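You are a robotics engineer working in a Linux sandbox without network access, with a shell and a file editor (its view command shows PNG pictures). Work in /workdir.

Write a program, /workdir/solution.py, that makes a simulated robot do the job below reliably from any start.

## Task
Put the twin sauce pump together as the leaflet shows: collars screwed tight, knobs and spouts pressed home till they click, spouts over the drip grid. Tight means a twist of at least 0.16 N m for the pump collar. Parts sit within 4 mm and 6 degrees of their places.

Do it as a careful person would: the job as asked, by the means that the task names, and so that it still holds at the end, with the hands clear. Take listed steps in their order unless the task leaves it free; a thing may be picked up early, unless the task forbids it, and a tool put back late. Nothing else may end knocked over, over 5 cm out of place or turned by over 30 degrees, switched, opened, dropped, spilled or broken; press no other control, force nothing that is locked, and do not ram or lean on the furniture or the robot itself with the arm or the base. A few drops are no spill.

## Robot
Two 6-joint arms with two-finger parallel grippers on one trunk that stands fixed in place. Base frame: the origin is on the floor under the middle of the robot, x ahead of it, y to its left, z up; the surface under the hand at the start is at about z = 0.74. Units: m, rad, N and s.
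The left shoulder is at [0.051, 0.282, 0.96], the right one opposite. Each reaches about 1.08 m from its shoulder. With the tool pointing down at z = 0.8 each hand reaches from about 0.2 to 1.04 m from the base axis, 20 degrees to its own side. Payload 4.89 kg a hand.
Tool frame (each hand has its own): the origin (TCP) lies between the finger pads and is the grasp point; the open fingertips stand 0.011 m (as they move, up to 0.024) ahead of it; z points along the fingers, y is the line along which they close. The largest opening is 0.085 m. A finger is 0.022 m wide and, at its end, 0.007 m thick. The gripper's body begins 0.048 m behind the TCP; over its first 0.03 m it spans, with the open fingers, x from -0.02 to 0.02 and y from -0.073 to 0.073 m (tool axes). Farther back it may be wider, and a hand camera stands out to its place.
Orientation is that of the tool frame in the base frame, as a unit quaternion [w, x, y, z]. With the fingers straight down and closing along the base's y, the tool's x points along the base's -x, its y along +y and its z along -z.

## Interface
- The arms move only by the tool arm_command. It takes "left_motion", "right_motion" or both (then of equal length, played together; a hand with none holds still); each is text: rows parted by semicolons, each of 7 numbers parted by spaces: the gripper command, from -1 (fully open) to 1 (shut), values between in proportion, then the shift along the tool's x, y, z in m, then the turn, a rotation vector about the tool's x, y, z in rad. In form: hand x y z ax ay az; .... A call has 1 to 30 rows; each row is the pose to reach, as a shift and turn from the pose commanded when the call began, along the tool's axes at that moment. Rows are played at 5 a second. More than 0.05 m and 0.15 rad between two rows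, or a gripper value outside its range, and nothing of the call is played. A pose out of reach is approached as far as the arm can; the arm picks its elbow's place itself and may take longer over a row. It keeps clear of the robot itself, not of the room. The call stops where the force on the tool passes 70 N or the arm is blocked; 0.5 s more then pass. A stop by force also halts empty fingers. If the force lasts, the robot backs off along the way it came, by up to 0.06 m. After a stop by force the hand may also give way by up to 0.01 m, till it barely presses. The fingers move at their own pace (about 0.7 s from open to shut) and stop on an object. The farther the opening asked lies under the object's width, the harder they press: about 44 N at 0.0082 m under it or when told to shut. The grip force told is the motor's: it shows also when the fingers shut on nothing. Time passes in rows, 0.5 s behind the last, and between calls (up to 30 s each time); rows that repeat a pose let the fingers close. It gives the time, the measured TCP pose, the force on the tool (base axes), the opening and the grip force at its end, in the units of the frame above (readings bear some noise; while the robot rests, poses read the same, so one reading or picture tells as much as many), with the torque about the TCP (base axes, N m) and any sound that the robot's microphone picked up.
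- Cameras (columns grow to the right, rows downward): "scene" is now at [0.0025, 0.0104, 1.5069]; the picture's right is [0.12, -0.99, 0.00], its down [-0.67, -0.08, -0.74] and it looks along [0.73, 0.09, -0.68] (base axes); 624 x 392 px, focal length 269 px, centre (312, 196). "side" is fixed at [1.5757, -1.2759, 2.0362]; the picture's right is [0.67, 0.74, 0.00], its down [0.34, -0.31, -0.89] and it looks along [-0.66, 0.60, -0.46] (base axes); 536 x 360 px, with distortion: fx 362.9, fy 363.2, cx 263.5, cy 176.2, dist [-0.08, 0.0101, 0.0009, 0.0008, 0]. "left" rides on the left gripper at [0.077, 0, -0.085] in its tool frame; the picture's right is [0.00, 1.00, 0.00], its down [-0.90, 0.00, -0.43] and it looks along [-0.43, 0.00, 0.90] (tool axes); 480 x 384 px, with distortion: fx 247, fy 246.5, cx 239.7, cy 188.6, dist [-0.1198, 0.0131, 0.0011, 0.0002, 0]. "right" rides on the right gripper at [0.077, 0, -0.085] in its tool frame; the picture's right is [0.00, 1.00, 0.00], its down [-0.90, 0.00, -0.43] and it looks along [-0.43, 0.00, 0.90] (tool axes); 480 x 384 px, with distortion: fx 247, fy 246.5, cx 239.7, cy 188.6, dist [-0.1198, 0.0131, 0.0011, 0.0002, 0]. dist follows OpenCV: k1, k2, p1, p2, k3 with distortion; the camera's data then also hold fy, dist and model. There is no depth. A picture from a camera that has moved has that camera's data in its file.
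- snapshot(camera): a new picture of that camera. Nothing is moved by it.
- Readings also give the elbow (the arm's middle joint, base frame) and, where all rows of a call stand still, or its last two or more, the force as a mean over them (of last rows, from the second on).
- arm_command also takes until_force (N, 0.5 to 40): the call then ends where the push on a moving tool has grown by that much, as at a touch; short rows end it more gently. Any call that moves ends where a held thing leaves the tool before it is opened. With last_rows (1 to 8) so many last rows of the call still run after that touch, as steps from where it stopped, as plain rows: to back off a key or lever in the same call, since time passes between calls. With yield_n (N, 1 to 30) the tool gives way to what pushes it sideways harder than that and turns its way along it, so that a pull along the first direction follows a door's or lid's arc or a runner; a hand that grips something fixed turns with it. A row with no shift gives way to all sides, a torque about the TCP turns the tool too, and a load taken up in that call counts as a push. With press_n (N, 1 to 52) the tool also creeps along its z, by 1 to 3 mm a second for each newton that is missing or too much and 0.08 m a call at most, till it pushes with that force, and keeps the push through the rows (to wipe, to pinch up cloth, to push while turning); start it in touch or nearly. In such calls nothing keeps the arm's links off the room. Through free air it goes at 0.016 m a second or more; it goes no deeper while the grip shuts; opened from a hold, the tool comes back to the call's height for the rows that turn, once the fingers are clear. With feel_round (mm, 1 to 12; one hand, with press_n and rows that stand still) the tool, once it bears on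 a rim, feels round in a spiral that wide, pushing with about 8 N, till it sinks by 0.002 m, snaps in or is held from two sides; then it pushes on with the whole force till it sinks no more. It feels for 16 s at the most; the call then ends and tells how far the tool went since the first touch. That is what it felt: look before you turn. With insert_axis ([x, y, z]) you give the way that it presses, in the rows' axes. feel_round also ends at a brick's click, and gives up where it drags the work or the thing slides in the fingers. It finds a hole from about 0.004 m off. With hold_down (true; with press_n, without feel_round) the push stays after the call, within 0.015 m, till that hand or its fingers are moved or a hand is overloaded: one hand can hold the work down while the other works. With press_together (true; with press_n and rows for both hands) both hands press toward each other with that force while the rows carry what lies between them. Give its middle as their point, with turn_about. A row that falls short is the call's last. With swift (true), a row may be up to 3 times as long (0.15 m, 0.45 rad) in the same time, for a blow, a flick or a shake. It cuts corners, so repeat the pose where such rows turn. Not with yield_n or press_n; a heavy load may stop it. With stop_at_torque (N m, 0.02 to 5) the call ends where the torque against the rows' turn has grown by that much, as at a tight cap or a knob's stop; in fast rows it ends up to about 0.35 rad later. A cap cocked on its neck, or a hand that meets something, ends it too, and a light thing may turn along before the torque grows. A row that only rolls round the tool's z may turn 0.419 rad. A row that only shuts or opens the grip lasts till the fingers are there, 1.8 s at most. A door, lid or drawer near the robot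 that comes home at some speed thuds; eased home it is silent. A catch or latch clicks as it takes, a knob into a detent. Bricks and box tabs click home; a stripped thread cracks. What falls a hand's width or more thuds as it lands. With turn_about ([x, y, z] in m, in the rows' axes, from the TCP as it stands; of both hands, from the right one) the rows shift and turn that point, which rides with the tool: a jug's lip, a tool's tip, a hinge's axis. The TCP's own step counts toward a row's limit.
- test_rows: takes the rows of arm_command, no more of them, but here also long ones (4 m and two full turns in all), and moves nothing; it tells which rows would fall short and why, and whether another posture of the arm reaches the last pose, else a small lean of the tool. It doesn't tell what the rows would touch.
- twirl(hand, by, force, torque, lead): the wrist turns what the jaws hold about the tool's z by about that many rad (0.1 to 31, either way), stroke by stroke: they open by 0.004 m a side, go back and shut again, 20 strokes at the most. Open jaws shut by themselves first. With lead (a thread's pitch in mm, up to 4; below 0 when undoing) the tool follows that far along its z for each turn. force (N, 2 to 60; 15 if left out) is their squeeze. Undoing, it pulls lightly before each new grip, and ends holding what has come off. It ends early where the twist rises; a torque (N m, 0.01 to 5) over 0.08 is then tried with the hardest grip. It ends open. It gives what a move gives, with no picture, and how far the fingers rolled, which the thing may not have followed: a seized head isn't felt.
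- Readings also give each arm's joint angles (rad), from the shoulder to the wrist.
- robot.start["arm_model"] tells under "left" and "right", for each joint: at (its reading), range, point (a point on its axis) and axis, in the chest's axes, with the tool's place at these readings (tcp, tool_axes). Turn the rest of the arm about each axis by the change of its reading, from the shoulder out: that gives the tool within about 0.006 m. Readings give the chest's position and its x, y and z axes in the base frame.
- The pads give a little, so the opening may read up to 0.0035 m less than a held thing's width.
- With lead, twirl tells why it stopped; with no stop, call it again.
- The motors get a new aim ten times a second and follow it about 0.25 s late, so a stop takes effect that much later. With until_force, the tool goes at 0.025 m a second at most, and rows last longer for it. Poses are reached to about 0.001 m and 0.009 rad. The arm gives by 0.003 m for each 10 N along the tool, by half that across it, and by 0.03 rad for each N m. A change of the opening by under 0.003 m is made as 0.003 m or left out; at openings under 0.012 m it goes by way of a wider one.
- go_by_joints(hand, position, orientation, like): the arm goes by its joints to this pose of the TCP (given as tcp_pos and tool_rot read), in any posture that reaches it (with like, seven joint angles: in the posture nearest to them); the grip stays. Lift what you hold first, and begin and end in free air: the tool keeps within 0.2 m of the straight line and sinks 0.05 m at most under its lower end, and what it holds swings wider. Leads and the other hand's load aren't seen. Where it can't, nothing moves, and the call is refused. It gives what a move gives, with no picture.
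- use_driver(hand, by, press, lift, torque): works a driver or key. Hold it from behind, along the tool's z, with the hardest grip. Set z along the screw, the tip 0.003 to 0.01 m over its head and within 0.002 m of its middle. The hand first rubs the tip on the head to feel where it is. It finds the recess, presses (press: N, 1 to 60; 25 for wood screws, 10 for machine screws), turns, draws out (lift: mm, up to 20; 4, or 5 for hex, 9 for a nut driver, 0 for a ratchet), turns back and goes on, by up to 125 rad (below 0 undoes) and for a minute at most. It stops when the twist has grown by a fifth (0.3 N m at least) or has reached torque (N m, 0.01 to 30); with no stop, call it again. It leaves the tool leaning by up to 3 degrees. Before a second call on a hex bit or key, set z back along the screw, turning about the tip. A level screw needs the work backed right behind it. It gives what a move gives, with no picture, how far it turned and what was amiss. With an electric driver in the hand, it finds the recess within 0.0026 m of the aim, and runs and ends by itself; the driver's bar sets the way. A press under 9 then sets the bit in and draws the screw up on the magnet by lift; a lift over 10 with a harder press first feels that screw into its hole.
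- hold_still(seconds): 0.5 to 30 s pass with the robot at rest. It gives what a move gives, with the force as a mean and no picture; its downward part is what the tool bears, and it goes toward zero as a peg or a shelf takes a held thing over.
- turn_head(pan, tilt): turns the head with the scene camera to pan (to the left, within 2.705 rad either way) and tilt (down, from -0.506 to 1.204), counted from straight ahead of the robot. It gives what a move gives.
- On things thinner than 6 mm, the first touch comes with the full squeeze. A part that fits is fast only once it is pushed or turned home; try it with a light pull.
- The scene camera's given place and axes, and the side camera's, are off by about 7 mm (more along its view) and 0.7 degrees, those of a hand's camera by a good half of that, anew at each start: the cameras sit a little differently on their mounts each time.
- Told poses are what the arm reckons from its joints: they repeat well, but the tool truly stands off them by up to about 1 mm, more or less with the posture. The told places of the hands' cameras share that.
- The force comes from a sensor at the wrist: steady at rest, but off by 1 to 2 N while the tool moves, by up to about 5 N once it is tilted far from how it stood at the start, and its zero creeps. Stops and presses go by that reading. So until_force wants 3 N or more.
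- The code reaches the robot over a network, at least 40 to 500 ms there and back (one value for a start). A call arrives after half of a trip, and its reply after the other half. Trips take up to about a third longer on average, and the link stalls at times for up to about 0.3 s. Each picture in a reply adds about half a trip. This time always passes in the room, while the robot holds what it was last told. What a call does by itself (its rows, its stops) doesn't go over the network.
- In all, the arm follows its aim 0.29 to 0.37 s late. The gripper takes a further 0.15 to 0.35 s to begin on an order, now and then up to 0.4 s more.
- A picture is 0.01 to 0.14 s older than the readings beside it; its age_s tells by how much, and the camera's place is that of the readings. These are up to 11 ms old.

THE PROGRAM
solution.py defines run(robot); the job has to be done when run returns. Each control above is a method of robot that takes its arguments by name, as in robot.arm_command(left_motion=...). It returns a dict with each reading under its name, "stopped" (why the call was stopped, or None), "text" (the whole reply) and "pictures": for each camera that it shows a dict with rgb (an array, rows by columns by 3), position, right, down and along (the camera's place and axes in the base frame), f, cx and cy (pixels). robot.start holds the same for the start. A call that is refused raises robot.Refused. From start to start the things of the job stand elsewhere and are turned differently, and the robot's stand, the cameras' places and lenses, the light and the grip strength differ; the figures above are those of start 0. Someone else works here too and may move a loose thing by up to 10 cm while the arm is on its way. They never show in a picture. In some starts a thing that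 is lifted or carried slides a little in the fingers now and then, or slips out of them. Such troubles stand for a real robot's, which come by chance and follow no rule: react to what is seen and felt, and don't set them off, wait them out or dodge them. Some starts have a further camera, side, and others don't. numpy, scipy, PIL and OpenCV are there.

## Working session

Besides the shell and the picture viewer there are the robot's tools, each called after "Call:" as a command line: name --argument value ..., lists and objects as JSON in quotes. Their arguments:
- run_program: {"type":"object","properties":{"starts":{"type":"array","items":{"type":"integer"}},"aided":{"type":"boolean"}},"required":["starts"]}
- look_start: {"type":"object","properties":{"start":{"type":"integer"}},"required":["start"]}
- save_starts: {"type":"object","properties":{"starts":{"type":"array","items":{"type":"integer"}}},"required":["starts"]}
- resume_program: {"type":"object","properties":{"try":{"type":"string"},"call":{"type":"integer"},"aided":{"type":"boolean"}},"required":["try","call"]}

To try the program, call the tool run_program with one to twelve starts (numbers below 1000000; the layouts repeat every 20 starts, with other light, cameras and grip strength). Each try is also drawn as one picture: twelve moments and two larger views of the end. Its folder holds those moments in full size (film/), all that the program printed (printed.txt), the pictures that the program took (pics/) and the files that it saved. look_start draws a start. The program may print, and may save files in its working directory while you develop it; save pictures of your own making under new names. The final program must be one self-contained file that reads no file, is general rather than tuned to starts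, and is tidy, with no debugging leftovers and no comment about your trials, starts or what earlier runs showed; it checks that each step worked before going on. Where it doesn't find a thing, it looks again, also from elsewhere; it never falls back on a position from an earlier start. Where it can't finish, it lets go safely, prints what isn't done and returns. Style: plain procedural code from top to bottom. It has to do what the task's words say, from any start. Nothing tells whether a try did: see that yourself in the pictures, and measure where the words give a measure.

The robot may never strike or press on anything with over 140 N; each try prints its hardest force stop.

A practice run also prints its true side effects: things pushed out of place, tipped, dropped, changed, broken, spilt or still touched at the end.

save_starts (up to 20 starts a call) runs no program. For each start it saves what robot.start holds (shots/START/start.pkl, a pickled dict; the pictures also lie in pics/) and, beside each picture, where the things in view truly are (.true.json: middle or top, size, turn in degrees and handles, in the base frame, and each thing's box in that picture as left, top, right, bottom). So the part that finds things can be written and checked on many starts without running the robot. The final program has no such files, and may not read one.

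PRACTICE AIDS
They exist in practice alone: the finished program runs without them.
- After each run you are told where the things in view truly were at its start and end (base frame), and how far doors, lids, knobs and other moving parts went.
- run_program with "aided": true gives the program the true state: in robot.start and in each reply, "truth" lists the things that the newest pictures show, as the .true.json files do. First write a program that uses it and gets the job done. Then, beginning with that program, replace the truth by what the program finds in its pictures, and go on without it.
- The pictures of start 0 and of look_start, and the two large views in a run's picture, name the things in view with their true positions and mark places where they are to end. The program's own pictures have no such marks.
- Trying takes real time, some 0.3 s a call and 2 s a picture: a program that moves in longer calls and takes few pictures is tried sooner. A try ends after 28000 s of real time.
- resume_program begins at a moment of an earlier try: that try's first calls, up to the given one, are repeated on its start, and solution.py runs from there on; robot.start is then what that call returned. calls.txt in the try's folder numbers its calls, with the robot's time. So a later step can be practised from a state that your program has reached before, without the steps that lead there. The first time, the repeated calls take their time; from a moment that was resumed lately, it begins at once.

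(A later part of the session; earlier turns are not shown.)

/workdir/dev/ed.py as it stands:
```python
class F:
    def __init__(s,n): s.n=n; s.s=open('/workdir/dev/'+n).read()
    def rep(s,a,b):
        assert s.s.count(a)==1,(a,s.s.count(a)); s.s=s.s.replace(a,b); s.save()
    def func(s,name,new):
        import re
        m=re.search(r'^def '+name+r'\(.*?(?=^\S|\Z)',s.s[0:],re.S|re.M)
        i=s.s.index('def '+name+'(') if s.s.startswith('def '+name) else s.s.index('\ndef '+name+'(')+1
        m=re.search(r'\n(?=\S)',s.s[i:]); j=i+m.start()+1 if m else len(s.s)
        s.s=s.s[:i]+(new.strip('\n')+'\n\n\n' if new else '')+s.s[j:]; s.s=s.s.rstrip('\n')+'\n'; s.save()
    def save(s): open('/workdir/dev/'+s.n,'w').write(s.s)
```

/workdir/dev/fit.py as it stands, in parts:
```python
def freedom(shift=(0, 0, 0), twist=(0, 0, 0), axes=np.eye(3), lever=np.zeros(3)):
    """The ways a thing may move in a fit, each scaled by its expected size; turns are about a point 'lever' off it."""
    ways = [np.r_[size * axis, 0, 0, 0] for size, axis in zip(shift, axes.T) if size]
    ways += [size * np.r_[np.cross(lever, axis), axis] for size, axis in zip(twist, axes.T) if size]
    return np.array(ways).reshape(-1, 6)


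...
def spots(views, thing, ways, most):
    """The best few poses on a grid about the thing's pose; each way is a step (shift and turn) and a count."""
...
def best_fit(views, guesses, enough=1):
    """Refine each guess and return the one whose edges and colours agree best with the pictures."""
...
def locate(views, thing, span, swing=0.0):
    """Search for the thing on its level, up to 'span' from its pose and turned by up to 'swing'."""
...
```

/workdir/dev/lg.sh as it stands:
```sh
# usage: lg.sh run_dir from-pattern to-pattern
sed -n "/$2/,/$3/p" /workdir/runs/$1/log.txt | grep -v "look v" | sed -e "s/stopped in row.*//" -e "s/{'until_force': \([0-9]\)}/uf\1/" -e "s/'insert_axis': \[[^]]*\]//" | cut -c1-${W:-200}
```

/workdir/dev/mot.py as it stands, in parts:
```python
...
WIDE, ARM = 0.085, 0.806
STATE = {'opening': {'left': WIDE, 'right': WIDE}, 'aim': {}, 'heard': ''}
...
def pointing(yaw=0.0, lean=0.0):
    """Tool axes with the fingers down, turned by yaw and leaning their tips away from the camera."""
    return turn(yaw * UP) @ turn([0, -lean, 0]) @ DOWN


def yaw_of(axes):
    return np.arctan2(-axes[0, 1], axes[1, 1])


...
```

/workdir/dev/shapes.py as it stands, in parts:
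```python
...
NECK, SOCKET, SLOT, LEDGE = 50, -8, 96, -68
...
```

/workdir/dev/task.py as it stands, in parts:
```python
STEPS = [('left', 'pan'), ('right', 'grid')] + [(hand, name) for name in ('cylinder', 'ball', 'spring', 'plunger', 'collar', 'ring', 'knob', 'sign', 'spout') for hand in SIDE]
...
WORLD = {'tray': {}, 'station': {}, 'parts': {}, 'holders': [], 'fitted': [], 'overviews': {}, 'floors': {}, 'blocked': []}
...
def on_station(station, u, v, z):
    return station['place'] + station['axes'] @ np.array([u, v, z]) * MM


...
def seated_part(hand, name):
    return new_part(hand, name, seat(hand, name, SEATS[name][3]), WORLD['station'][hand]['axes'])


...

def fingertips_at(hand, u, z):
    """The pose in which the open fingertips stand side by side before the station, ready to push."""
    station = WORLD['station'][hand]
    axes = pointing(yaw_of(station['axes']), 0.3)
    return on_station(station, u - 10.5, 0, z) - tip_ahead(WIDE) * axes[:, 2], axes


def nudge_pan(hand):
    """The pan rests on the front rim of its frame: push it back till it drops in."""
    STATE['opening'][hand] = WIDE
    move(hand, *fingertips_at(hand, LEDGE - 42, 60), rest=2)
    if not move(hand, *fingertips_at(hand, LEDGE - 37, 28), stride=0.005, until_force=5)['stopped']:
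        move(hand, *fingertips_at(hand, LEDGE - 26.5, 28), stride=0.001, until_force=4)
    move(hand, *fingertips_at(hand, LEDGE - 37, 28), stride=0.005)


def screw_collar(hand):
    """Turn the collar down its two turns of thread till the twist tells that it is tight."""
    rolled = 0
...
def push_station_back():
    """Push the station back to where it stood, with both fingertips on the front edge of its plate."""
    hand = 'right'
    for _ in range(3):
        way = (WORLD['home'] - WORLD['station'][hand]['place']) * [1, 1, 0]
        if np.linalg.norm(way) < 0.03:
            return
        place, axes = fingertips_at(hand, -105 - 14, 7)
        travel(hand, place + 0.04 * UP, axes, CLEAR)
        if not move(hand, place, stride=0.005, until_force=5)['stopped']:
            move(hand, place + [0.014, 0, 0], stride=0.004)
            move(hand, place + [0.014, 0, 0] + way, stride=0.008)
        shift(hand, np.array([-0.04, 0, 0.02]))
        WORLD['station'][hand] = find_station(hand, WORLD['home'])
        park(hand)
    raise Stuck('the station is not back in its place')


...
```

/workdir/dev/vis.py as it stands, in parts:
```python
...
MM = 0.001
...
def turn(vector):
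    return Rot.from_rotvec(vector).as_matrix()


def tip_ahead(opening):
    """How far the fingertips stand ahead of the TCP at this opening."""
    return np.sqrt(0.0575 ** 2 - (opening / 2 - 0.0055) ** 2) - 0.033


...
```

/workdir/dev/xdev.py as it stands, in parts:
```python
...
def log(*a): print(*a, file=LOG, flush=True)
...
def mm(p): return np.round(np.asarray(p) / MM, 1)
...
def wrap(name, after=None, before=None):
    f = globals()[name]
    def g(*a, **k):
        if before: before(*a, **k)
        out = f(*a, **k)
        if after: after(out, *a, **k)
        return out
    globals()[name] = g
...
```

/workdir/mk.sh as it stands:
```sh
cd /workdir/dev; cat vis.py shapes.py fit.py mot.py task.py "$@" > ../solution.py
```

View /workdir/pics/a.png

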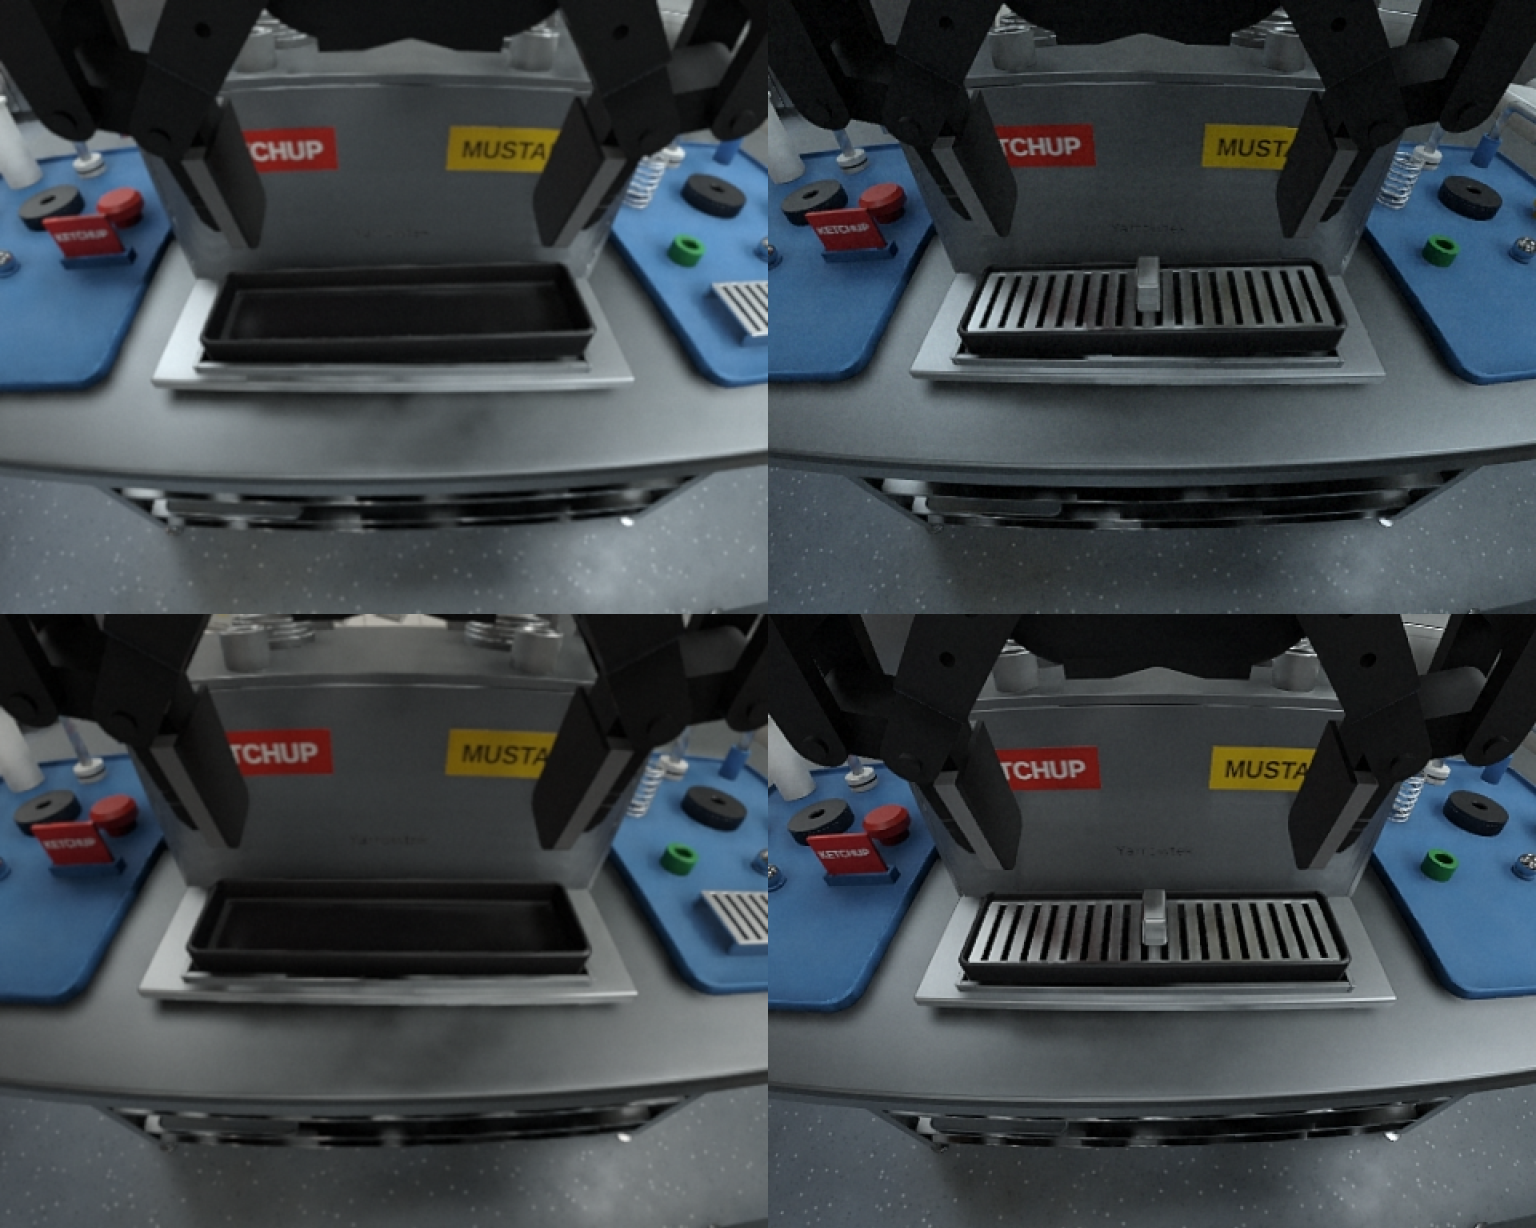

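```bash
cd /workdir/dev; cat > g31.py <<'E'
exec(open('lib.py').read())
for d in sorted(glob.glob('/workdir/runs/02[2-8]_*')):
    if not os.path.exists(d+'/log.txt'): continue
    last=None
    for l in open(d+'/log.txt'):
        if 'look v' in l: last=int(l.split()[1][1:])
        if 'SEATED left pan' in l:
            v=lv(last,d); WORLD.update(v['D']['world']); pan=seated_part('left','pan')
            pan['free']=freedom((0.002,0.002,0.001),(0.01,0.02,0.03))
            out=[]
            for end in (-1,0,1):
                g=dict(pan,place=pan['place']+pan['axes']@[0,0.002*end,0.003*abs(end)],axes=pan['axes']@turn([0.03*end,0,0]))
                t=locate([v],g,0.003); r=Rot.from_matrix(pan['axes'].T@t['axes']).as_rotvec()
                out.append(f"{t['score']:.2f} r{r[0]:+.3f} {np.round((t['place']-pan['place'])@pan['axes']/MM,1)}")
            print(d[-12:],l.split()[-1],' | '.join(out))
E
python g31.py
```

```text
/024_start19 True 0.40 r-0.028 [1.4 1.6 1.5] | 0.47 r-0.001 [1.  0.3 1.1] | 0.46 r+0.024 [ 0.5 -1.   1.6]
/024_start27 True 0.38 r-0.029 [2.2 0.3 2. ] | 0.36 r-0.002 [ 2.7 -0.9  1.7] | 0.43 r+0.024 [-0.4 -2.3  2.2]
s/024_start6 True 0.39 r-0.025 [3.3 1.7 1.5] | 0.41 r-0.000 [1.  0.6 1. ] | 0.38 r+0.023 [ 3.3 -0.5  1.7]
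s/025_start1 True 0.43 r-0.026 [0.2 1.6 1.4] | 0.43 r-0.002 [0.7 0.3 1. ] | 0.42 r+0.026 [ 0.3 -1.2  1.5]
s/025_start2 True 0.45 r-0.024 [0.6 0.8 1.7] | 0.47 r+0.000 [ 0.9 -0.2  1.4] | 0.48 r+0.025 [ 0.2 -1.5  2.1]
s/025_start3 True 0.33 r-0.030 [2.  1.  1.2] | 0.34 r+0.002 [ 1.2 -0.5  0.8] | 0.33 r+0.031 [ 1.8 -1.6  1.5]
s/025_start5 True 0.33 r-0.028 [1.9 0.8 1.4] | 0.38 r-0.000 [ 1.1 -0.5  1.2] | 0.36 r+0.025 [ 0.5 -1.7  1.8]
s/026_start0 True 0.37 r-0.023 [0.5 1.7 1.4] | 0.38 r-0.002 [0.9 0.5 1. ] | 0.36 r+0.029 [ 2.2 -0.7  1.8]
s/026_start1 True 0.42 r-0.027 [0.1 2.1 1.5] | 0.43 r-0.002 [1.  0.9 0.9] | 0.36 r+0.029 [ 0.6 -0.7  1.2]
s/026_start2 True 0.44 r-0.028 [1.4 1.2 1. ] | 0.51 r+0.001 [ 0.9 -0.   0.6] | 0.48 r+0.025 [ 0.  -1.5  1.5]
s/026_start3 True 0.35 r-0.027 [1.1 0.7 1.4] | 0.39 r-0.002 [ 1.3 -0.4  1. ] | 0.35 r+0.027 [ 1.  -1.8  1.6]
s/026_start4 True 0.37 r-0.027 [0.3 1.2 1.4] | 0.41 r+0.000 [0.6 0.1 0.9] | 0.41 r+0.025 [-0.  -1.1  1.4]
s/026_start5 True 0.36 r-0.027 [1.9 1.  1.1] | 0.40 r-0.002 [ 1.  -0.2  0.8] | 0.38 r+0.025 [ 0.6 -1.5  1.4]
028_start100 True 0.42 r-0.028 [0.9 0.9 1.7] | 0.46 r-0.003 [ 0.4 -0.2  1.3] | 0.45 r+0.022 [-0.2 -1.5  1.8]
028_start101 True 0.39 r-0.025 [0.4 1.1 1.5] | 0.40 r-0.002 [ 1.  -0.   1.3] | 0.39 r+0.028 [ 2.  -1.2  2.1]
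028_start102 True 0.43 r-0.034 [ 1.1 -1.4  4.1] | 0.29 r-0.000 [ 3.1 -0.6  0.5] | 0.37 r+0.020 [ 0.8 -3.9  4.5]
028_start103 True 0.42 r-0.031 [2.9 1.4 1.2] | 0.42 r+0.001 [ 3.7 -0.1  1. ] | 0.42 r+0.024 [ 0.4 -1.3  1.5]
028_start104 True 0.42 r-0.030 [1.2 1.6 1.3] | 0.46 r-0.002 [0.3 0.3 0.9] | 0.45 r+0.028 [ 1.6 -0.8  1.7]
028_start105 True 0.44 r-0.025 [0.4 1.3 1.5] | 0.44 r+0.001 [2.3 0.1 1.4] | 0.44 r+0.027 [ 1.9 -1.   1.9]
```

```bash
cd /workdir/dev; cat > g31.py <<'E'
exec(open('lib.py').read())
for d in sorted(glob.glob('/workdir/runs/0[12][0-9]_*')):
    if not os.path.exists(d+'/log.txt'): continue
    last=None
    for l in open(d+'/log.txt'):
        if 'look v' in l: last=int(l.split()[1][1:])
        if 'SEATED left pan' in l or 'SEATED right grid' in l:
            hand,name=l.split()[1:3]
            v=lv(last,d)
            if 'world' not in v['D']: continue
            WORLD.update(v['D']['world']); pan=seated_part(hand,name)
            pan['free']=freedom((0.002,0.002,0.002),(0.02,0,0),pan['axes'])
            ways=[(0.001*np.eye(6)[0],2),(0.001*np.eye(6)[1],3),(0.0015*np.eye(6)[2],3),(freedom(twist=(0.01,0,0),axes=pan['axes'])[0],5)]
            t=best_fit([v],spots([v],pan,ways,3)); r=Rot.from_matrix(pan['axes'].T@t['axes']).as_rotvec()
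            print(d[-12:],name,l.split()[-1],f"{t['score']:.2f} r{r[0]:+.3f} {np.round((t['place']-pan['place'])@pan['axes']/MM,1)}", end='\n' if name=='grid' else '   ')
E
python g31.py
```

```text
/024_start19 pan True 0.41 r-0.023 [1.8 1.4 1.3]   /024_start19 grid True 0.62 r-0.006 [-0.7  0.5  1.8]
/024_start27 pan True 0.36 r-0.018 [ 0.7 -0.2  1.9]   /024_start27 grid True 0.61 r-0.001 [-0.1  0.1  2.7]
s/024_start6 pan True 0.39 r-0.006 [3.5 0.8 1.3]   s/024_start6 grid True 0.57 r-0.001 [-0.7 -0.9  2.6]
s/025_start1 pan True 0.38 r-0.021 [2.2 1.3 1.3]   s/025_start1 grid True 0.70 r-0.005 [0.3 0.6 2.3]
s/025_start2 pan True 0.40 r-0.020 [1.5 0.7 1.6]   s/025_start2 grid True 0.64 r-0.005 [-0.2  0.7  2.6]
s/025_start3 pan True 0.33 r-0.025 [2.2 0.8 0.9]   s/025_start3 grid True 0.52 r-0.030 [-1.4  1.7  3. ]
s/025_start5 pan True 0.34 r-0.024 [2.  0.6 1.2]   s/025_start5 grid True 0.65 r+0.000 [ 1.4 -0.3  2.2]
s/026_start0 pan True 0.33 r-0.024 [2.4 1.8 1.2]   s/026_start0 grid True 0.70 r-0.005 [ 0.5 -0.2  2.3]
s/026_start1 pan True 0.36 r-0.012 [2.2 1.4 1.1]   s/026_start1 grid True 0.66 r-0.003 [-0.2  0.8  2.4]
s/026_start2 pan True 0.45 r-0.014 [1.5 0.6 0.8]   s/026_start2 grid True 0.70 r-0.006 [-0.4  0.7  2.1]
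s/026_start3 pan True 0.36 r-0.001 [ 1.6 -0.4  1.1]   s/026_start3 grid True 0.56 r+0.021 [-1.3 -2.9  2.5]
s/026_start4 pan True 0.37 r-0.016 [0.9 0.8 1.1]   s/026_start4 grid True 0.55 r+0.002 [-1.3 -0.3  2.8]
s/026_start5 pan True 0.36 r-0.023 [2.1 0.8 1. ]   s/026_start5 grid True 0.58 r+0.009 [-0.9 -0.3  2. ]
028_start100 pan True 0.42 r-0.013 [1.  0.3 1.5]   028_start100 grid True 0.66 r-0.002 [-0.5  1.1  2.8]
028_start101 pan True 0.37 r-0.024 [2.1 1.  1.5]   028_start101 grid True 0.54 r-0.010 [-3.3  0.2  2.7]
028_start102 pan True 0.39 r-0.003 [ 0.9 -2.9  4.3]   028_start102 grid True 0.65 r-0.036 [ 0.2 -0.6  5.8]
028_start103 pan True 0.41 r-0.000 [ 3.7 -0.   1.1]   028_start103 grid True 0.58 r-0.004 [-0.4  0.3  2.1]
028_start104 pan True 0.43 r+0.003 [2.6 0.1 1.2]   028_start104 grid True 0.53 r-0.002 [-0.7  0.9  2.7]
028_start105 pan True 0.43 r-0.003 [1.7 0.3 1.4]   028_start105 grid True 0.67 r-0.008 [-0.1  1.7  2.5]
```

```bash
cd /workdir/dev; W=160 sh lg.sh 028_start102 "STEP push" "END"; grep -n "time_s\|force" ../runs/028_start102/calls.txt | tail -3; tail -22 ../runs/028_start102/calls.txt | cut -c1-220
```

```text
STEP push back call 693 t 1300.2
     696 right uf5 [606.4  49.1 757.5] F [-0.5, 0.8, -0.9] o 0.0851 g 0.1  
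    locate station 0.15 [883.3  56.6 740.1] [ 0.  0. -1.] s 0.46 m 0.46 n 498 
    locate station 0.008 [883.2  56.4 739.9] [ 0.   0.  -1.2] s 0.44 m 0.44 n 512 
END 705 1329.0
684 1283.4 s arm_command
685 1285.6 s arm_command
686 1287.5 s arm_command
687 1289.4 s arm_command
688 1291.3 s arm_command
689 1292.9 s arm_command
690 1294.6 s arm_command
691 1298.3 s arm_command
692 1299.2 s arm_command
693 1300.2 s arm_command
694 1304.1 s arm_command
695 1306.4 s arm_command
696 1309.3 s arm_command
697 1311.2 s arm_command
698 1316.1 s arm_command
699 1317.9 s arm_command
700 1320.4 s arm_command
701 1321.6 s arm_command
702 1321.7 s snapshot
703 1324.7 s arm_command
704 1324.8 s snapshot
705 1329.0 s arm_command
```

```bash
cd /workdir/dev; cp task.py ../bak/task_w7a.py; python - <<'E'
from ed import F
t=F('task.py')
t.func('fingertips_at','''
def fingertips_at(hand, u, v, z):
    """The pose in which the open fingertips stand side by side before the station, their front corners at u."""
    station = WORLD['station'][hand]
    axes = pointing(yaw_of(station['axes']), 0.3)
    return on_station(station, u - 10.5, v, z) - tip_ahead(WIDE) * axes[:, 2], axes
''')
t.func('nudge_pan','''
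def nudge_pan(hand):
    """The pan rests on the rim of its frame: push it from the front and from both ends, so that it drops in."""
    STATE['opening'][hand] = WIDE
    for start, end in (((LEDGE - 37, 0), (LEDGE - 26.5, 0)), ((LEDGE + 10, -63), (LEDGE + 10, -55.4)), ((LEDGE + 10, 63), (LEDGE + 10, 55.4))):
        move(hand, *fingertips_at(hand, *start, 55), rest=2)
        if not move(hand, *fingertips_at(hand, *start, 28), stride=0.005, until_force=5)['stopped']:
            move(hand, *fingertips_at(hand, *end, 28), stride=0.001, until_force=4)
            move(hand, *fingertips_at(hand, *start, 28), stride=0.005)
        move(hand, *fingertips_at(hand, *start, 55))
''')
t.rep("fingertips_at(hand, -105 - 14, 7)","fingertips_at(hand, -105 - 14, 0, 7)")
E
cat > xpan.py <<'E'

# ---- dev: pan offsets
STEPS[2:] = []
_tos = tool_over_seat
def tool_over_seat(hand, held, height):
    p, a = _tos(hand, held, height)
    return p + OFFS() * (held['name'] == 'pan'), a
_settle = settle
def settle(hand, goal, point=np.zeros(3)):
    _settle(hand, goal + OFFS() * (hand == 'left'), point)
def OFFS():
    k = int(STATE['robot'].start['pictures']['scene']['rgb'].astype(int).sum()) % 4
    return np.array([0, (-2.5, 2.5, -1.8, 1.8)[k] * MM, 0])
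wrap('nudge_pan', None, lambda hand: print('offset', mm(OFFS())))
_mv = move
def move(hand, place=None, axes=None, **o):
    r = _mv(hand, place, axes, **o)
    if o.get('stride') == 0.008: print('push force', r[hand + '_force'])
    return r
E
cd ..; sh mk.sh xdev.py xpan.py
```

```text
(no output)
```

Call:
run_program --starts '[102,3,6,9,14,17]' --aided true

```text
start 102: the program ran to its end; ended at 264 s after 141 calls; force stops 0; side effects: none; picture: runs/029_start102/film.png
truly, at the start (base frame, m): sauce pump station middle [0.888, 0.058, 0.815], turned -95.0 degrees; pump cylinder middle [0.899, 0.448, 0.788], turned -87.0 degrees; valve ball middle [0.744, 0.354, 0.753], turned -87.0 degrees; pump spring middle [0.819, 0.443, 0.766], turned -87.0 degrees; pump plunger middle [0.904, 0.363, 0.791], turned -87.0 degrees; portion ring middle [0.739, 0.439, 0.751], turned -87.0 degrees; ketchup sign middle [0.748, 0.269, 0.765], turned -87.0 degrees; pump cylinder middle [0.905, -0.171, 0.788], turned -87.0 degrees; valve ball middle [0.749, -0.263, 0.753], turned -87.0 degrees; pump spring middle [0.825, -0.175, 0.766], turned -87.0 degrees; pump plunger middle [0.909, -0.256, 0.791], turned -87.0 degrees; portion ring middle [0.745, -0.179, 0.751], turned -87.0 degrees; mustard sign middle [0.753, -0.348, 0.765], turned -87.0 degrees; drip pan middle [0.679, 0.351, 0.754], turned -87.0 degrees; drip grid middle [0.684, -0.266, 0.76], turned -87.0 degrees; pump collar middle [0.824, 0.358, 0.752], turned -87.0 degrees
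truly, at the end (base frame, m): sauce pump station middle [0.881, 0.056, 0.815], turned -91.0 degrees; pump cylinder middle [0.899, 0.448, 0.788], turned -87.0 degrees; valve ball middle [0.744, 0.354, 0.753], turned -87.0 degrees; pump spring middle [0.819, 0.443, 0.766], turned -87.0 degrees; pump plunger middle [0.904, 0.363, 0.791], turned -87.0 degrees; portion ring middle [0.739, 0.439, 0.751], turned -87.0 degrees; ketchup sign middle [0.748, 0.269, 0.765], turned -87.0 degrees; pump cylinder middle [0.905, -0.171, 0.788], turned -87.0 degrees; valve ball middle [0.749, -0.263, 0.753], turned -87.0 degrees; pump spring middle [0.825, -0.175, 0.766], turned -87.0 degrees; pump plunger middle [0.909, -0.256, 0.791], turned -87.0 degrees; portion ring middle [0.745, -0.179, 0.751], turned -87.0 degrees; mustard sign middle [0.753, -0.348, 0.765], turned -87.0 degrees; drip pan middle [0.814, 0.056, 0.764], turned -91.0 degrees; drip grid middle [0.814, 0.057, 0.774], turned -92.0 degrees; pump collar middle [0.824, 0.358, 0.752], turned -87.0 degrees
offset [ 0.  -1.8  0. ]
push force [-20.3, -1.8, 4.0]
All parts are fitted.

start 3: the program ran to its end; ended at 267 s after 138 calls; force stops 0; side effects: none; picture: runs/029_start3/film.png
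truly, at the start (base frame, m): sauce pump station middle [0.893, 0.06, 0.815], turned -95.0 degrees; pump cylinder middle [0.91, 0.44, 0.788], turned -90.0 degrees; valve ball middle [0.75, 0.355, 0.753], turned -90.0 degrees; pump spring middle [0.83, 0.44, 0.766], turned -90.0 degrees; pump plunger middle [0.91, 0.355, 0.791], turned -90.0 degrees; portion ring middle [0.75, 0.44, 0.751], turned -90.0 degrees; ketchup sign middle [0.75, 0.27, 0.765], turned -90.0 degrees; pump cylinder middle [0.91, -0.17, 0.788], turned -90.0 degrees; valve ball middle [0.75, -0.255, 0.753], turned -90.0 degrees; pump spring middle [0.83, -0.17, 0.766], turned -90.0 degrees; pump plunger middle [0.91, -0.255, 0.791], turned -90.0 degrees; portion ring middle [0.75, -0.17, 0.751], turned -90.0 degrees; mustard sign middle [0.75, -0.34, 0.765], turned -90.0 degrees; drip pan middle [0.685, 0.355, 0.754], turned -90.0 degrees; drip grid middle [0.685, -0.255, 0.76], turned -90.0 degrees; pump collar middle [0.83, 0.355, 0.752], turned -90.0 degrees
truly, at the end (base frame, m): sauce pump station middle [0.889, 0.056, 0.815], turned -93.0 degrees; pump cylinder middle [0.91, 0.44, 0.788], turned -90.0 degrees; valve ball middle [0.75, 0.355, 0.753], turned -90.0 degrees; pump spring middle [0.83, 0.44, 0.766], turned -90.0 degrees; pump plunger middle [0.91, 0.355, 0.791], turned -90.0 degrees; portion ring middle [0.75, 0.44, 0.751], turned -90.0 degrees; ketchup sign middle [0.75, 0.27, 0.765], turned -90.0 degrees; pump cylinder middle [0.91, -0.17, 0.788], turned -90.0 degrees; valve ball middle [0.75, -0.255, 0.753], turned -90.0 degrees; pump spring middle [0.83, -0.17, 0.766], turned -90.0 degrees; pump plunger middle [0.91, -0.255, 0.791], turned -90.0 degrees; portion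 ring middle [0.75, -0.17, 0.751], turned -90.0 degrees; mustard sign middle [0.75, -0.34, 0.765], turned -90.0 degrees; drip pan middle [0.821, 0.06, 0.764], turned -94.0 degrees; drip grid middle [0.822, 0.062, 0.774], turned -94.0 degrees; pump collar middle [0.83, 0.355, 0.752], turned -90.0 degrees
offset [0.  1.8 0. ]
push force [-16.8, -1.4, -1.6]
All parts are fitted.

start 6: the program ran to its end; ended at 274 s after 136 calls; force stops 0; side effects: none; picture: runs/029_start6/film.png
truly, at the start (base frame, m): sauce pump station middle [0.905, 0.068, 0.815], turned -88.0 degrees; pump cylinder middle [0.91, 0.44, 0.788], turned -90.0 degrees; valve ball middle [0.75, 0.355, 0.753], turned -90.0 degrees; pump spring middle [0.83, 0.44, 0.766], turned -90.0 degrees; pump plunger middle [0.91, 0.355, 0.791], turned -90.0 degrees; portion ring middle [0.75, 0.44, 0.751], turned -90.0 degrees; ketchup sign middle [0.75, 0.27, 0.765], turned -90.0 degrees; pump cylinder middle [0.915, -0.183, 0.788], turned -91.0 degrees; valve ball middle [0.753, -0.265, 0.753], turned -91.0 degrees; pump spring middle [0.835, -0.181, 0.766], turned -91.0 degrees; pump plunger middle [0.913, -0.268, 0.791], turned -91.0 degrees; portion ring middle [0.755, -0.18, 0.751], turned -91.0 degrees; mustard sign middle [0.751, -0.35, 0.765], turned -91.0 degrees; drip pan middle [0.685, 0.355, 0.754], turned -90.0 degrees; drip grid middle [0.688, -0.263, 0.76], turned -91.0 degrees; pump collar middle [0.83, 0.355, 0.752], turned -90.0 degrees
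truly, at the end (base frame, m): sauce pump station middle [0.899, 0.067, 0.815], turned -92.0 degrees; pump cylinder middle [0.91, 0.44, 0.788], turned -90.0 degrees; valve ball middle [0.75, 0.355, 0.753], turned -90.0 degrees; pump spring middle [0.83, 0.44, 0.766], turned -90.0 degrees; pump plunger middle [0.91, 0.355, 0.791], turned -90.0 degrees; portion ring middle [0.75, 0.44, 0.751], turned -90.0 degrees; ketchup sign middle [0.75, 0.27, 0.765], turned -90.0 degrees; pump cylinder middle [0.915, -0.183, 0.788], turned -91.0 degrees; valve ball middle [0.753, -0.265, 0.753], turned -91.0 degrees; pump spring middle [0.835, -0.181, 0.766], turned -91.0 degrees; pump plunger middle [0.913, -0.268, 0.791], turned -91.0 degrees; portion ring middle [0.755, -0.18, 0.751], turned -91.0 degrees; mustard sign middle [0.751, -0.35, 0.765], turned -91.0 degrees; drip pan middle [0.831, 0.068, 0.764], turned -91.0 degrees; drip grid middle [0.83, 0.068, 0.774], turned -91.0 degrees; pump collar middle [0.83, 0.355, 0.752], turned -90.0 degrees
offset [ 0.  -1.8  0. ]
push force [-14.9, -1.0, -0.4]
All parts are fitted.

start 9: the program ran to its end; ended at 329 s after 167 calls; force stops 0; side effects: none; picture: runs/029_start9/film.png
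truly, at the start (base frame, m): sauce pump station middle [0.905, 0.051, 0.815], turned -89.0 degrees; pump cylinder middle [0.91, 0.44, 0.788], turned -90.0 degrees; valve ball middle [0.75, 0.355, 0.753], turned -90.0 degrees; pump spring middle [0.83, 0.44, 0.766], turned -90.0 degrees; pump plunger middle [0.91, 0.355, 0.791], turned -90.0 degrees; portion ring middle [0.75, 0.44, 0.751], turned -90.0 degrees; ketchup sign middle [0.75, 0.27, 0.765], turned -90.0 degrees; pump cylinder middle [0.91, -0.17, 0.788], turned -90.0 degrees; valve ball middle [0.75, -0.255, 0.753], turned -90.0 degrees; pump spring middle [0.83, -0.17, 0.766], turned -90.0 degrees; pump plunger middle [0.91, -0.255, 0.791], turned -90.0 degrees; portion ring middle [0.75, -0.17, 0.751], turned -90.0 degrees; mustard sign middle [0.75, -0.34, 0.765], turned -90.0 degrees; drip pan middle [0.685, 0.355, 0.754], turned -90.0 degrees; drip grid middle [0.685, -0.255, 0.76], turned -90.0 degrees; pump collar middle [0.83, 0.355, 0.752], turned -90.0 degrees
truly, at the end (base frame, m): sauce pump station middle [0.9, 0.051, 0.815], turned -90.0 degrees; pump cylinder middle [0.91, 0.44, 0.788], turned -90.0 degrees; valve ball middle [0.75, 0.356, 0.753], turned -90.0 degrees; pump spring middle [0.83, 0.44, 0.766], turned -90.0 degrees; pump plunger middle [0.91, 0.355, 0.791], turned -90.0 degrees; portion ring middle [0.75, 0.441, 0.751], turned -90.0 degrees; ketchup sign middle [0.75, 0.271, 0.765], turned -90.0 degrees; pump cylinder middle [0.91, -0.17, 0.788], turned -90.0 degrees; valve ball middle [0.75, -0.255, 0.753], turned -90.0 degrees; pump spring middle [0.83, -0.17, 0.766], turned -90.0 degrees; pump plunger middle [0.91, -0.255, 0.791], turned -90.0 degrees; portion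 ring middle [0.75, -0.17, 0.751], turned -90.0 degrees; mustard sign middle [0.75, -0.34, 0.765], turned -90.0 degrees; drip pan middle [0.833, 0.05, 0.764], turned -90.0 degrees; drip grid middle [0.833, 0.051, 0.774], turned -90.0 degrees; pump collar middle [0.83, 0.355, 0.752], turned -90.0 degrees
search left pan
offset [0.  1.8 0. ]
push force [-14.9, 0.9, 1.2]
All parts are fitted.

start 14: the program ran to its end; ended at 290 s after 146 calls; force stops 0; side effects: none; picture: runs/029_start14/film.png
truly, at the start (base frame, m): sauce pump station middle [0.878, 0.048, 0.815], turned -82.0 degrees; pump cylinder middle [0.91, 0.44, 0.788], turned -90.0 degrees; valve ball middle [0.75, 0.355, 0.753], turned -90.0 degrees; pump spring middle [0.83, 0.44, 0.766], turned -90.0 degrees; pump plunger middle [0.91, 0.355, 0.791], turned -90.0 degrees; portion ring middle [0.75, 0.44, 0.751], turned -90.0 degrees; ketchup sign middle [0.75, 0.27, 0.765], turned -90.0 degrees; pump cylinder middle [0.91, -0.17, 0.788], turned -90.0 degrees; valve ball middle [0.75, -0.255, 0.753], turned -90.0 degrees; pump spring middle [0.83, -0.17, 0.766], turned -90.0 degrees; pump plunger middle [0.91, -0.255, 0.791], turned -90.0 degrees; portion ring middle [0.75, -0.17, 0.751], turned -90.0 degrees; mustard sign middle [0.75, -0.34, 0.765], turned -90.0 degrees; drip pan middle [0.685, 0.355, 0.754], turned -90.0 degrees; drip grid middle [0.685, -0.255, 0.76], turned -90.0 degrees; pump collar middle [0.83, 0.355, 0.752], turned -90.0 degrees
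truly, at the end (base frame, m): sauce pump station middle [0.872, 0.052, 0.815], turned -87.0 degrees; pump cylinder middle [0.91, 0.44, 0.788], turned -90.0 degrees; valve ball middle [0.75, 0.355, 0.753], turned -90.0 degrees; pump spring middle [0.83, 0.44, 0.766], turned -90.0 degrees; pump plunger middle [0.91, 0.355, 0.791], turned -90.0 degrees; portion ring middle [0.75, 0.44, 0.751], turned -90.0 degrees; ketchup sign middle [0.75, 0.27, 0.765], turned -90.0 degrees; pump cylinder middle [0.91, -0.17, 0.788], turned -90.0 degrees; valve ball middle [0.75, -0.255, 0.753], turned -90.0 degrees; pump spring middle [0.83, -0.17, 0.766], turned -90.0 degrees; pump plunger middle [0.91, -0.255, 0.791], turned -90.0 degrees; portion ring middle [0.75, -0.17, 0.751], turned -90.0 degrees; mustard sign middle [0.75, -0.34, 0.765], turned -90.0 degrees; drip pan middle [0.805, 0.047, 0.764], turned -87.0 degrees; drip grid middle [0.805, 0.048, 0.774], turned -87.0 degrees; pump collar middle [0.83, 0.355, 0.752], turned -90.0 degrees
offset [0.  2.5 0. ]
push force [-19.5, 1.1, 4.3]
All parts are fitted.

start 17: the program ran to its end; ended at 355 s after 164 calls; force stops 0; side effects: none; picture: runs/029_start17/film.png
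truly, at the start (base frame, m): sauce pump station middle [0.951, 0.051, 0.815], turned -77.0 degrees; pump cylinder middle [0.91, 0.44, 0.788], turned -90.0 degrees; valve ball middle [0.75, 0.355, 0.753], turned -90.0 degrees; pump spring middle [0.83, 0.44, 0.766], turned -90.0 degrees; pump plunger middle [0.91, 0.355, 0.791], turned -90.0 degrees; portion ring middle [0.75, 0.44, 0.751], turned -90.0 degrees; ketchup sign middle [0.75, 0.27, 0.765], turned -90.0 degrees; pump cylinder middle [0.902, -0.171, 0.788], turned -87.0 degrees; valve ball middle [0.747, -0.265, 0.753], turned -87.0 degrees; pump spring middle [0.822, -0.175, 0.766], turned -87.0 degrees; pump plunger middle [0.907, -0.256, 0.791], turned -87.0 degrees; portion ring middle [0.742, -0.18, 0.751], turned -87.0 degrees; mustard sign middle [0.752, -0.35, 0.765], turned -87.0 degrees; drip pan middle [0.685, 0.355, 0.754], turned -90.0 degrees; drip grid middle [0.682, -0.269, 0.76], turned -87.0 degrees; pump collar middle [0.83, 0.355, 0.752], turned -90.0 degrees
truly, at the end (base frame, m): sauce pump station middle [0.946, 0.048, 0.815], turned -92.0 degrees; pump cylinder middle [0.91, 0.44, 0.788], turned -90.0 degrees; valve ball middle [0.75, 0.355, 0.753], turned -90.0 degrees; pump spring middle [0.83, 0.44, 0.766], turned -90.0 degrees; pump plunger middle [0.91, 0.355, 0.791], turned -90.0 degrees; portion ring middle [0.75, 0.44, 0.751], turned -90.0 degrees; ketchup sign middle [0.75, 0.27, 0.765], turned -90.0 degrees; pump cylinder middle [0.902, -0.171, 0.788], turned -87.0 degrees; valve ball middle [0.747, -0.265, 0.753], turned -87.0 degrees; pump spring middle [0.822, -0.175, 0.766], turned -87.0 degrees; pump plunger middle [0.907, -0.256, 0.791], turned -87.0 degrees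; portion ring middle [0.742, -0.18, 0.751], turned -87.0 degrees; mustard sign middle [0.752, -0.35, 0.765], turned -87.0 degrees; drip pan middle [0.879, 0.051, 0.764], turned -92.0 degrees; drip grid middle [0.88, 0.049, 0.774], turned -92.0 degrees; pump collar middle [0.83, 0.355, 0.752], turned -90.0 degrees
offset [0.  1.8 0. ]
push force [-16.9, 0.5, 2.9]
All parts are fitted.
```

```bash
cd /workdir/dev; for s in 102 3 6 9 14 17; do echo == $s; W=150 sh lg.sh 029_start$s "STEP left pan" "STEP right" | grep "uf4\|foot\|SEATED\|pan 0.003\|SEARCH\|take" | sed 's/ z \[.*//; s/o 0.085.*//' | tr -s ' '; done
```

```text
== 102
 take [ 1.8 -98.5 33.3] o 0.0028 [ 0.3 -11.5 3. ]
 foot [-70.8 -1.9 21.4]
 86 left uf4 [629.7 46.8 778.4] F [-3.0, 0.5, 0.6] o 0.0847 g 0.2 
 91 left uf4 [666.2 -9.6 779. ] F [0.3, -1.4, 0.1] o 0.0847 g 0.9 
 96 left uf4 [667.8 103.4 778.4] F [1.3, 1.8, 0.3] 
 locate pan 0.003 [671.2 45.6 755.1] [-0. 0.5 -0.7] s 0.45 m 0.45 n 186 | true [0.671, 0.047, 0.764] yaw -91.0 tilt 0
 SEATED left pan True
== 3
 take [ 1.8 -98.5 33.5] o 0.0029 [ 0. -11.5 0.1]
 foot [-70.5 2.1 22.5]
 82 left uf4 [630.1 53.1 777.3] F [-1.8, 0.2, 0.5] 
 87 left uf4 [666.5 -3.3 777. ] F [-0.9, -0.2, 0.6] 
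 92 left uf4 [670.8 108. 776.7] F [-0.2, 2.7, 0.3] 
 locate pan 0.003 [670. 50.5 753.6] [-0.2 0.9 -2.3] s 0.37 m 0.37 n 186 | true [0.672, 0.05, 0.764] yaw -92.0 tilt 0
 SEATED left pan True
== 6
 take [ 1.4 -98.5 32.6] o 0.0029 [ -0. -11.5 -0. ]
 foot [-70.7 -1.5 21.5]
 81 left uf4 [633.9 46.8 778.2] F [-2.3, -0.1, -0.9] o 0.0848 g 0.5 
 86 left uf4 [670.7 -10. 778.6] F [-0.1, -3.4, -0.7] 
 91 left uf4 [673.2 102.6 777.7] F [-0.4, 4.0, -0.3] 
 locate pan 0.003 [675.6 45.3 755.3] [ 0. 0.3 -1.3] s 0.41 m 0.41 n 186 | true [0.675, 0.045, 0.764] yaw -91.0 tilt 0
 SEATED left pan True
== 9
 take None
 SEARCH left pan False
 take [ 2.4 -98.5 33.5] o 0.0029 [ 0. -11.5 0.1]
 foot [-70.5 1.6 21.4]
 107 left uf4 [628.5 51.3 777.9] F [-1.5, 0.0, 0.0] 
 112 left uf4 [665.5 -4.4 779. ] F [-0.9, 0.1, -0.6] 
 117 left uf4 [665.8 107.7 777.7] F [-0.3, 3.5, -0.3] 
 locate pan 0.003 [667.1 50.3 755.1] [-0.2 1.3 -0.3] s 0.45 m 0.45 n 186 | true [0.67, 0.05, 0.764] yaw -90.0 tilt 0
 SEATED left pan True
== 14
 take [ 1.7 -98.5 33.5] o 0.0029 [ 0. -11.5 0.1]
 foot [-70.3 2.3 21.1]
 86 left uf4 [629.1 48.7 778.4] F [-4.1, 0.7, 0.0] 
 91 left uf4 [668.9 -5.5 779.3] F [-0.6, 0.3, -0.8] 
 96 left uf4 [663.9 106.5 778.9] F [-0.6, 4.9, -1.1] 
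 locate pan 0.003 [667.9 49.5 755.3] [-0.3 1.2 2.3] s 0.45 m 0.45 n 186 | true [0.67, 0.049, 0.764] yaw -88.0 tilt 0
 SEATED left pan True
== 17
 take [ 1.4 -98.5 33.8] o 0.0027 [ -0. -11.5 -0.1]
 foot [-71.1 1.8 21.4]
 107 left uf4 [626.8 50. 778.3] F [-1.5, -0.1, -0.7] 
 112 left uf4 [663.9 -6.5 777.7] F [-0.6, -0.1, -0.3] 
 117 left uf4 [665.9 105.4 778.1] F [-0.5, 1.2, -0.8] 
 locate pan 0.003 [666.3 48.1 754.7] [ 0. 0.9 -1.3] s 0.45 m 0.46 n 186 | true [0.669, 0.048, 0.764] yaw -92.0 tilt 0
 SEATED left pan True
```

```bash
cd /workdir; sh mk.sh xdev.py xdrop.py; python -m py_compile solution.py
```

```text
(no output)
```

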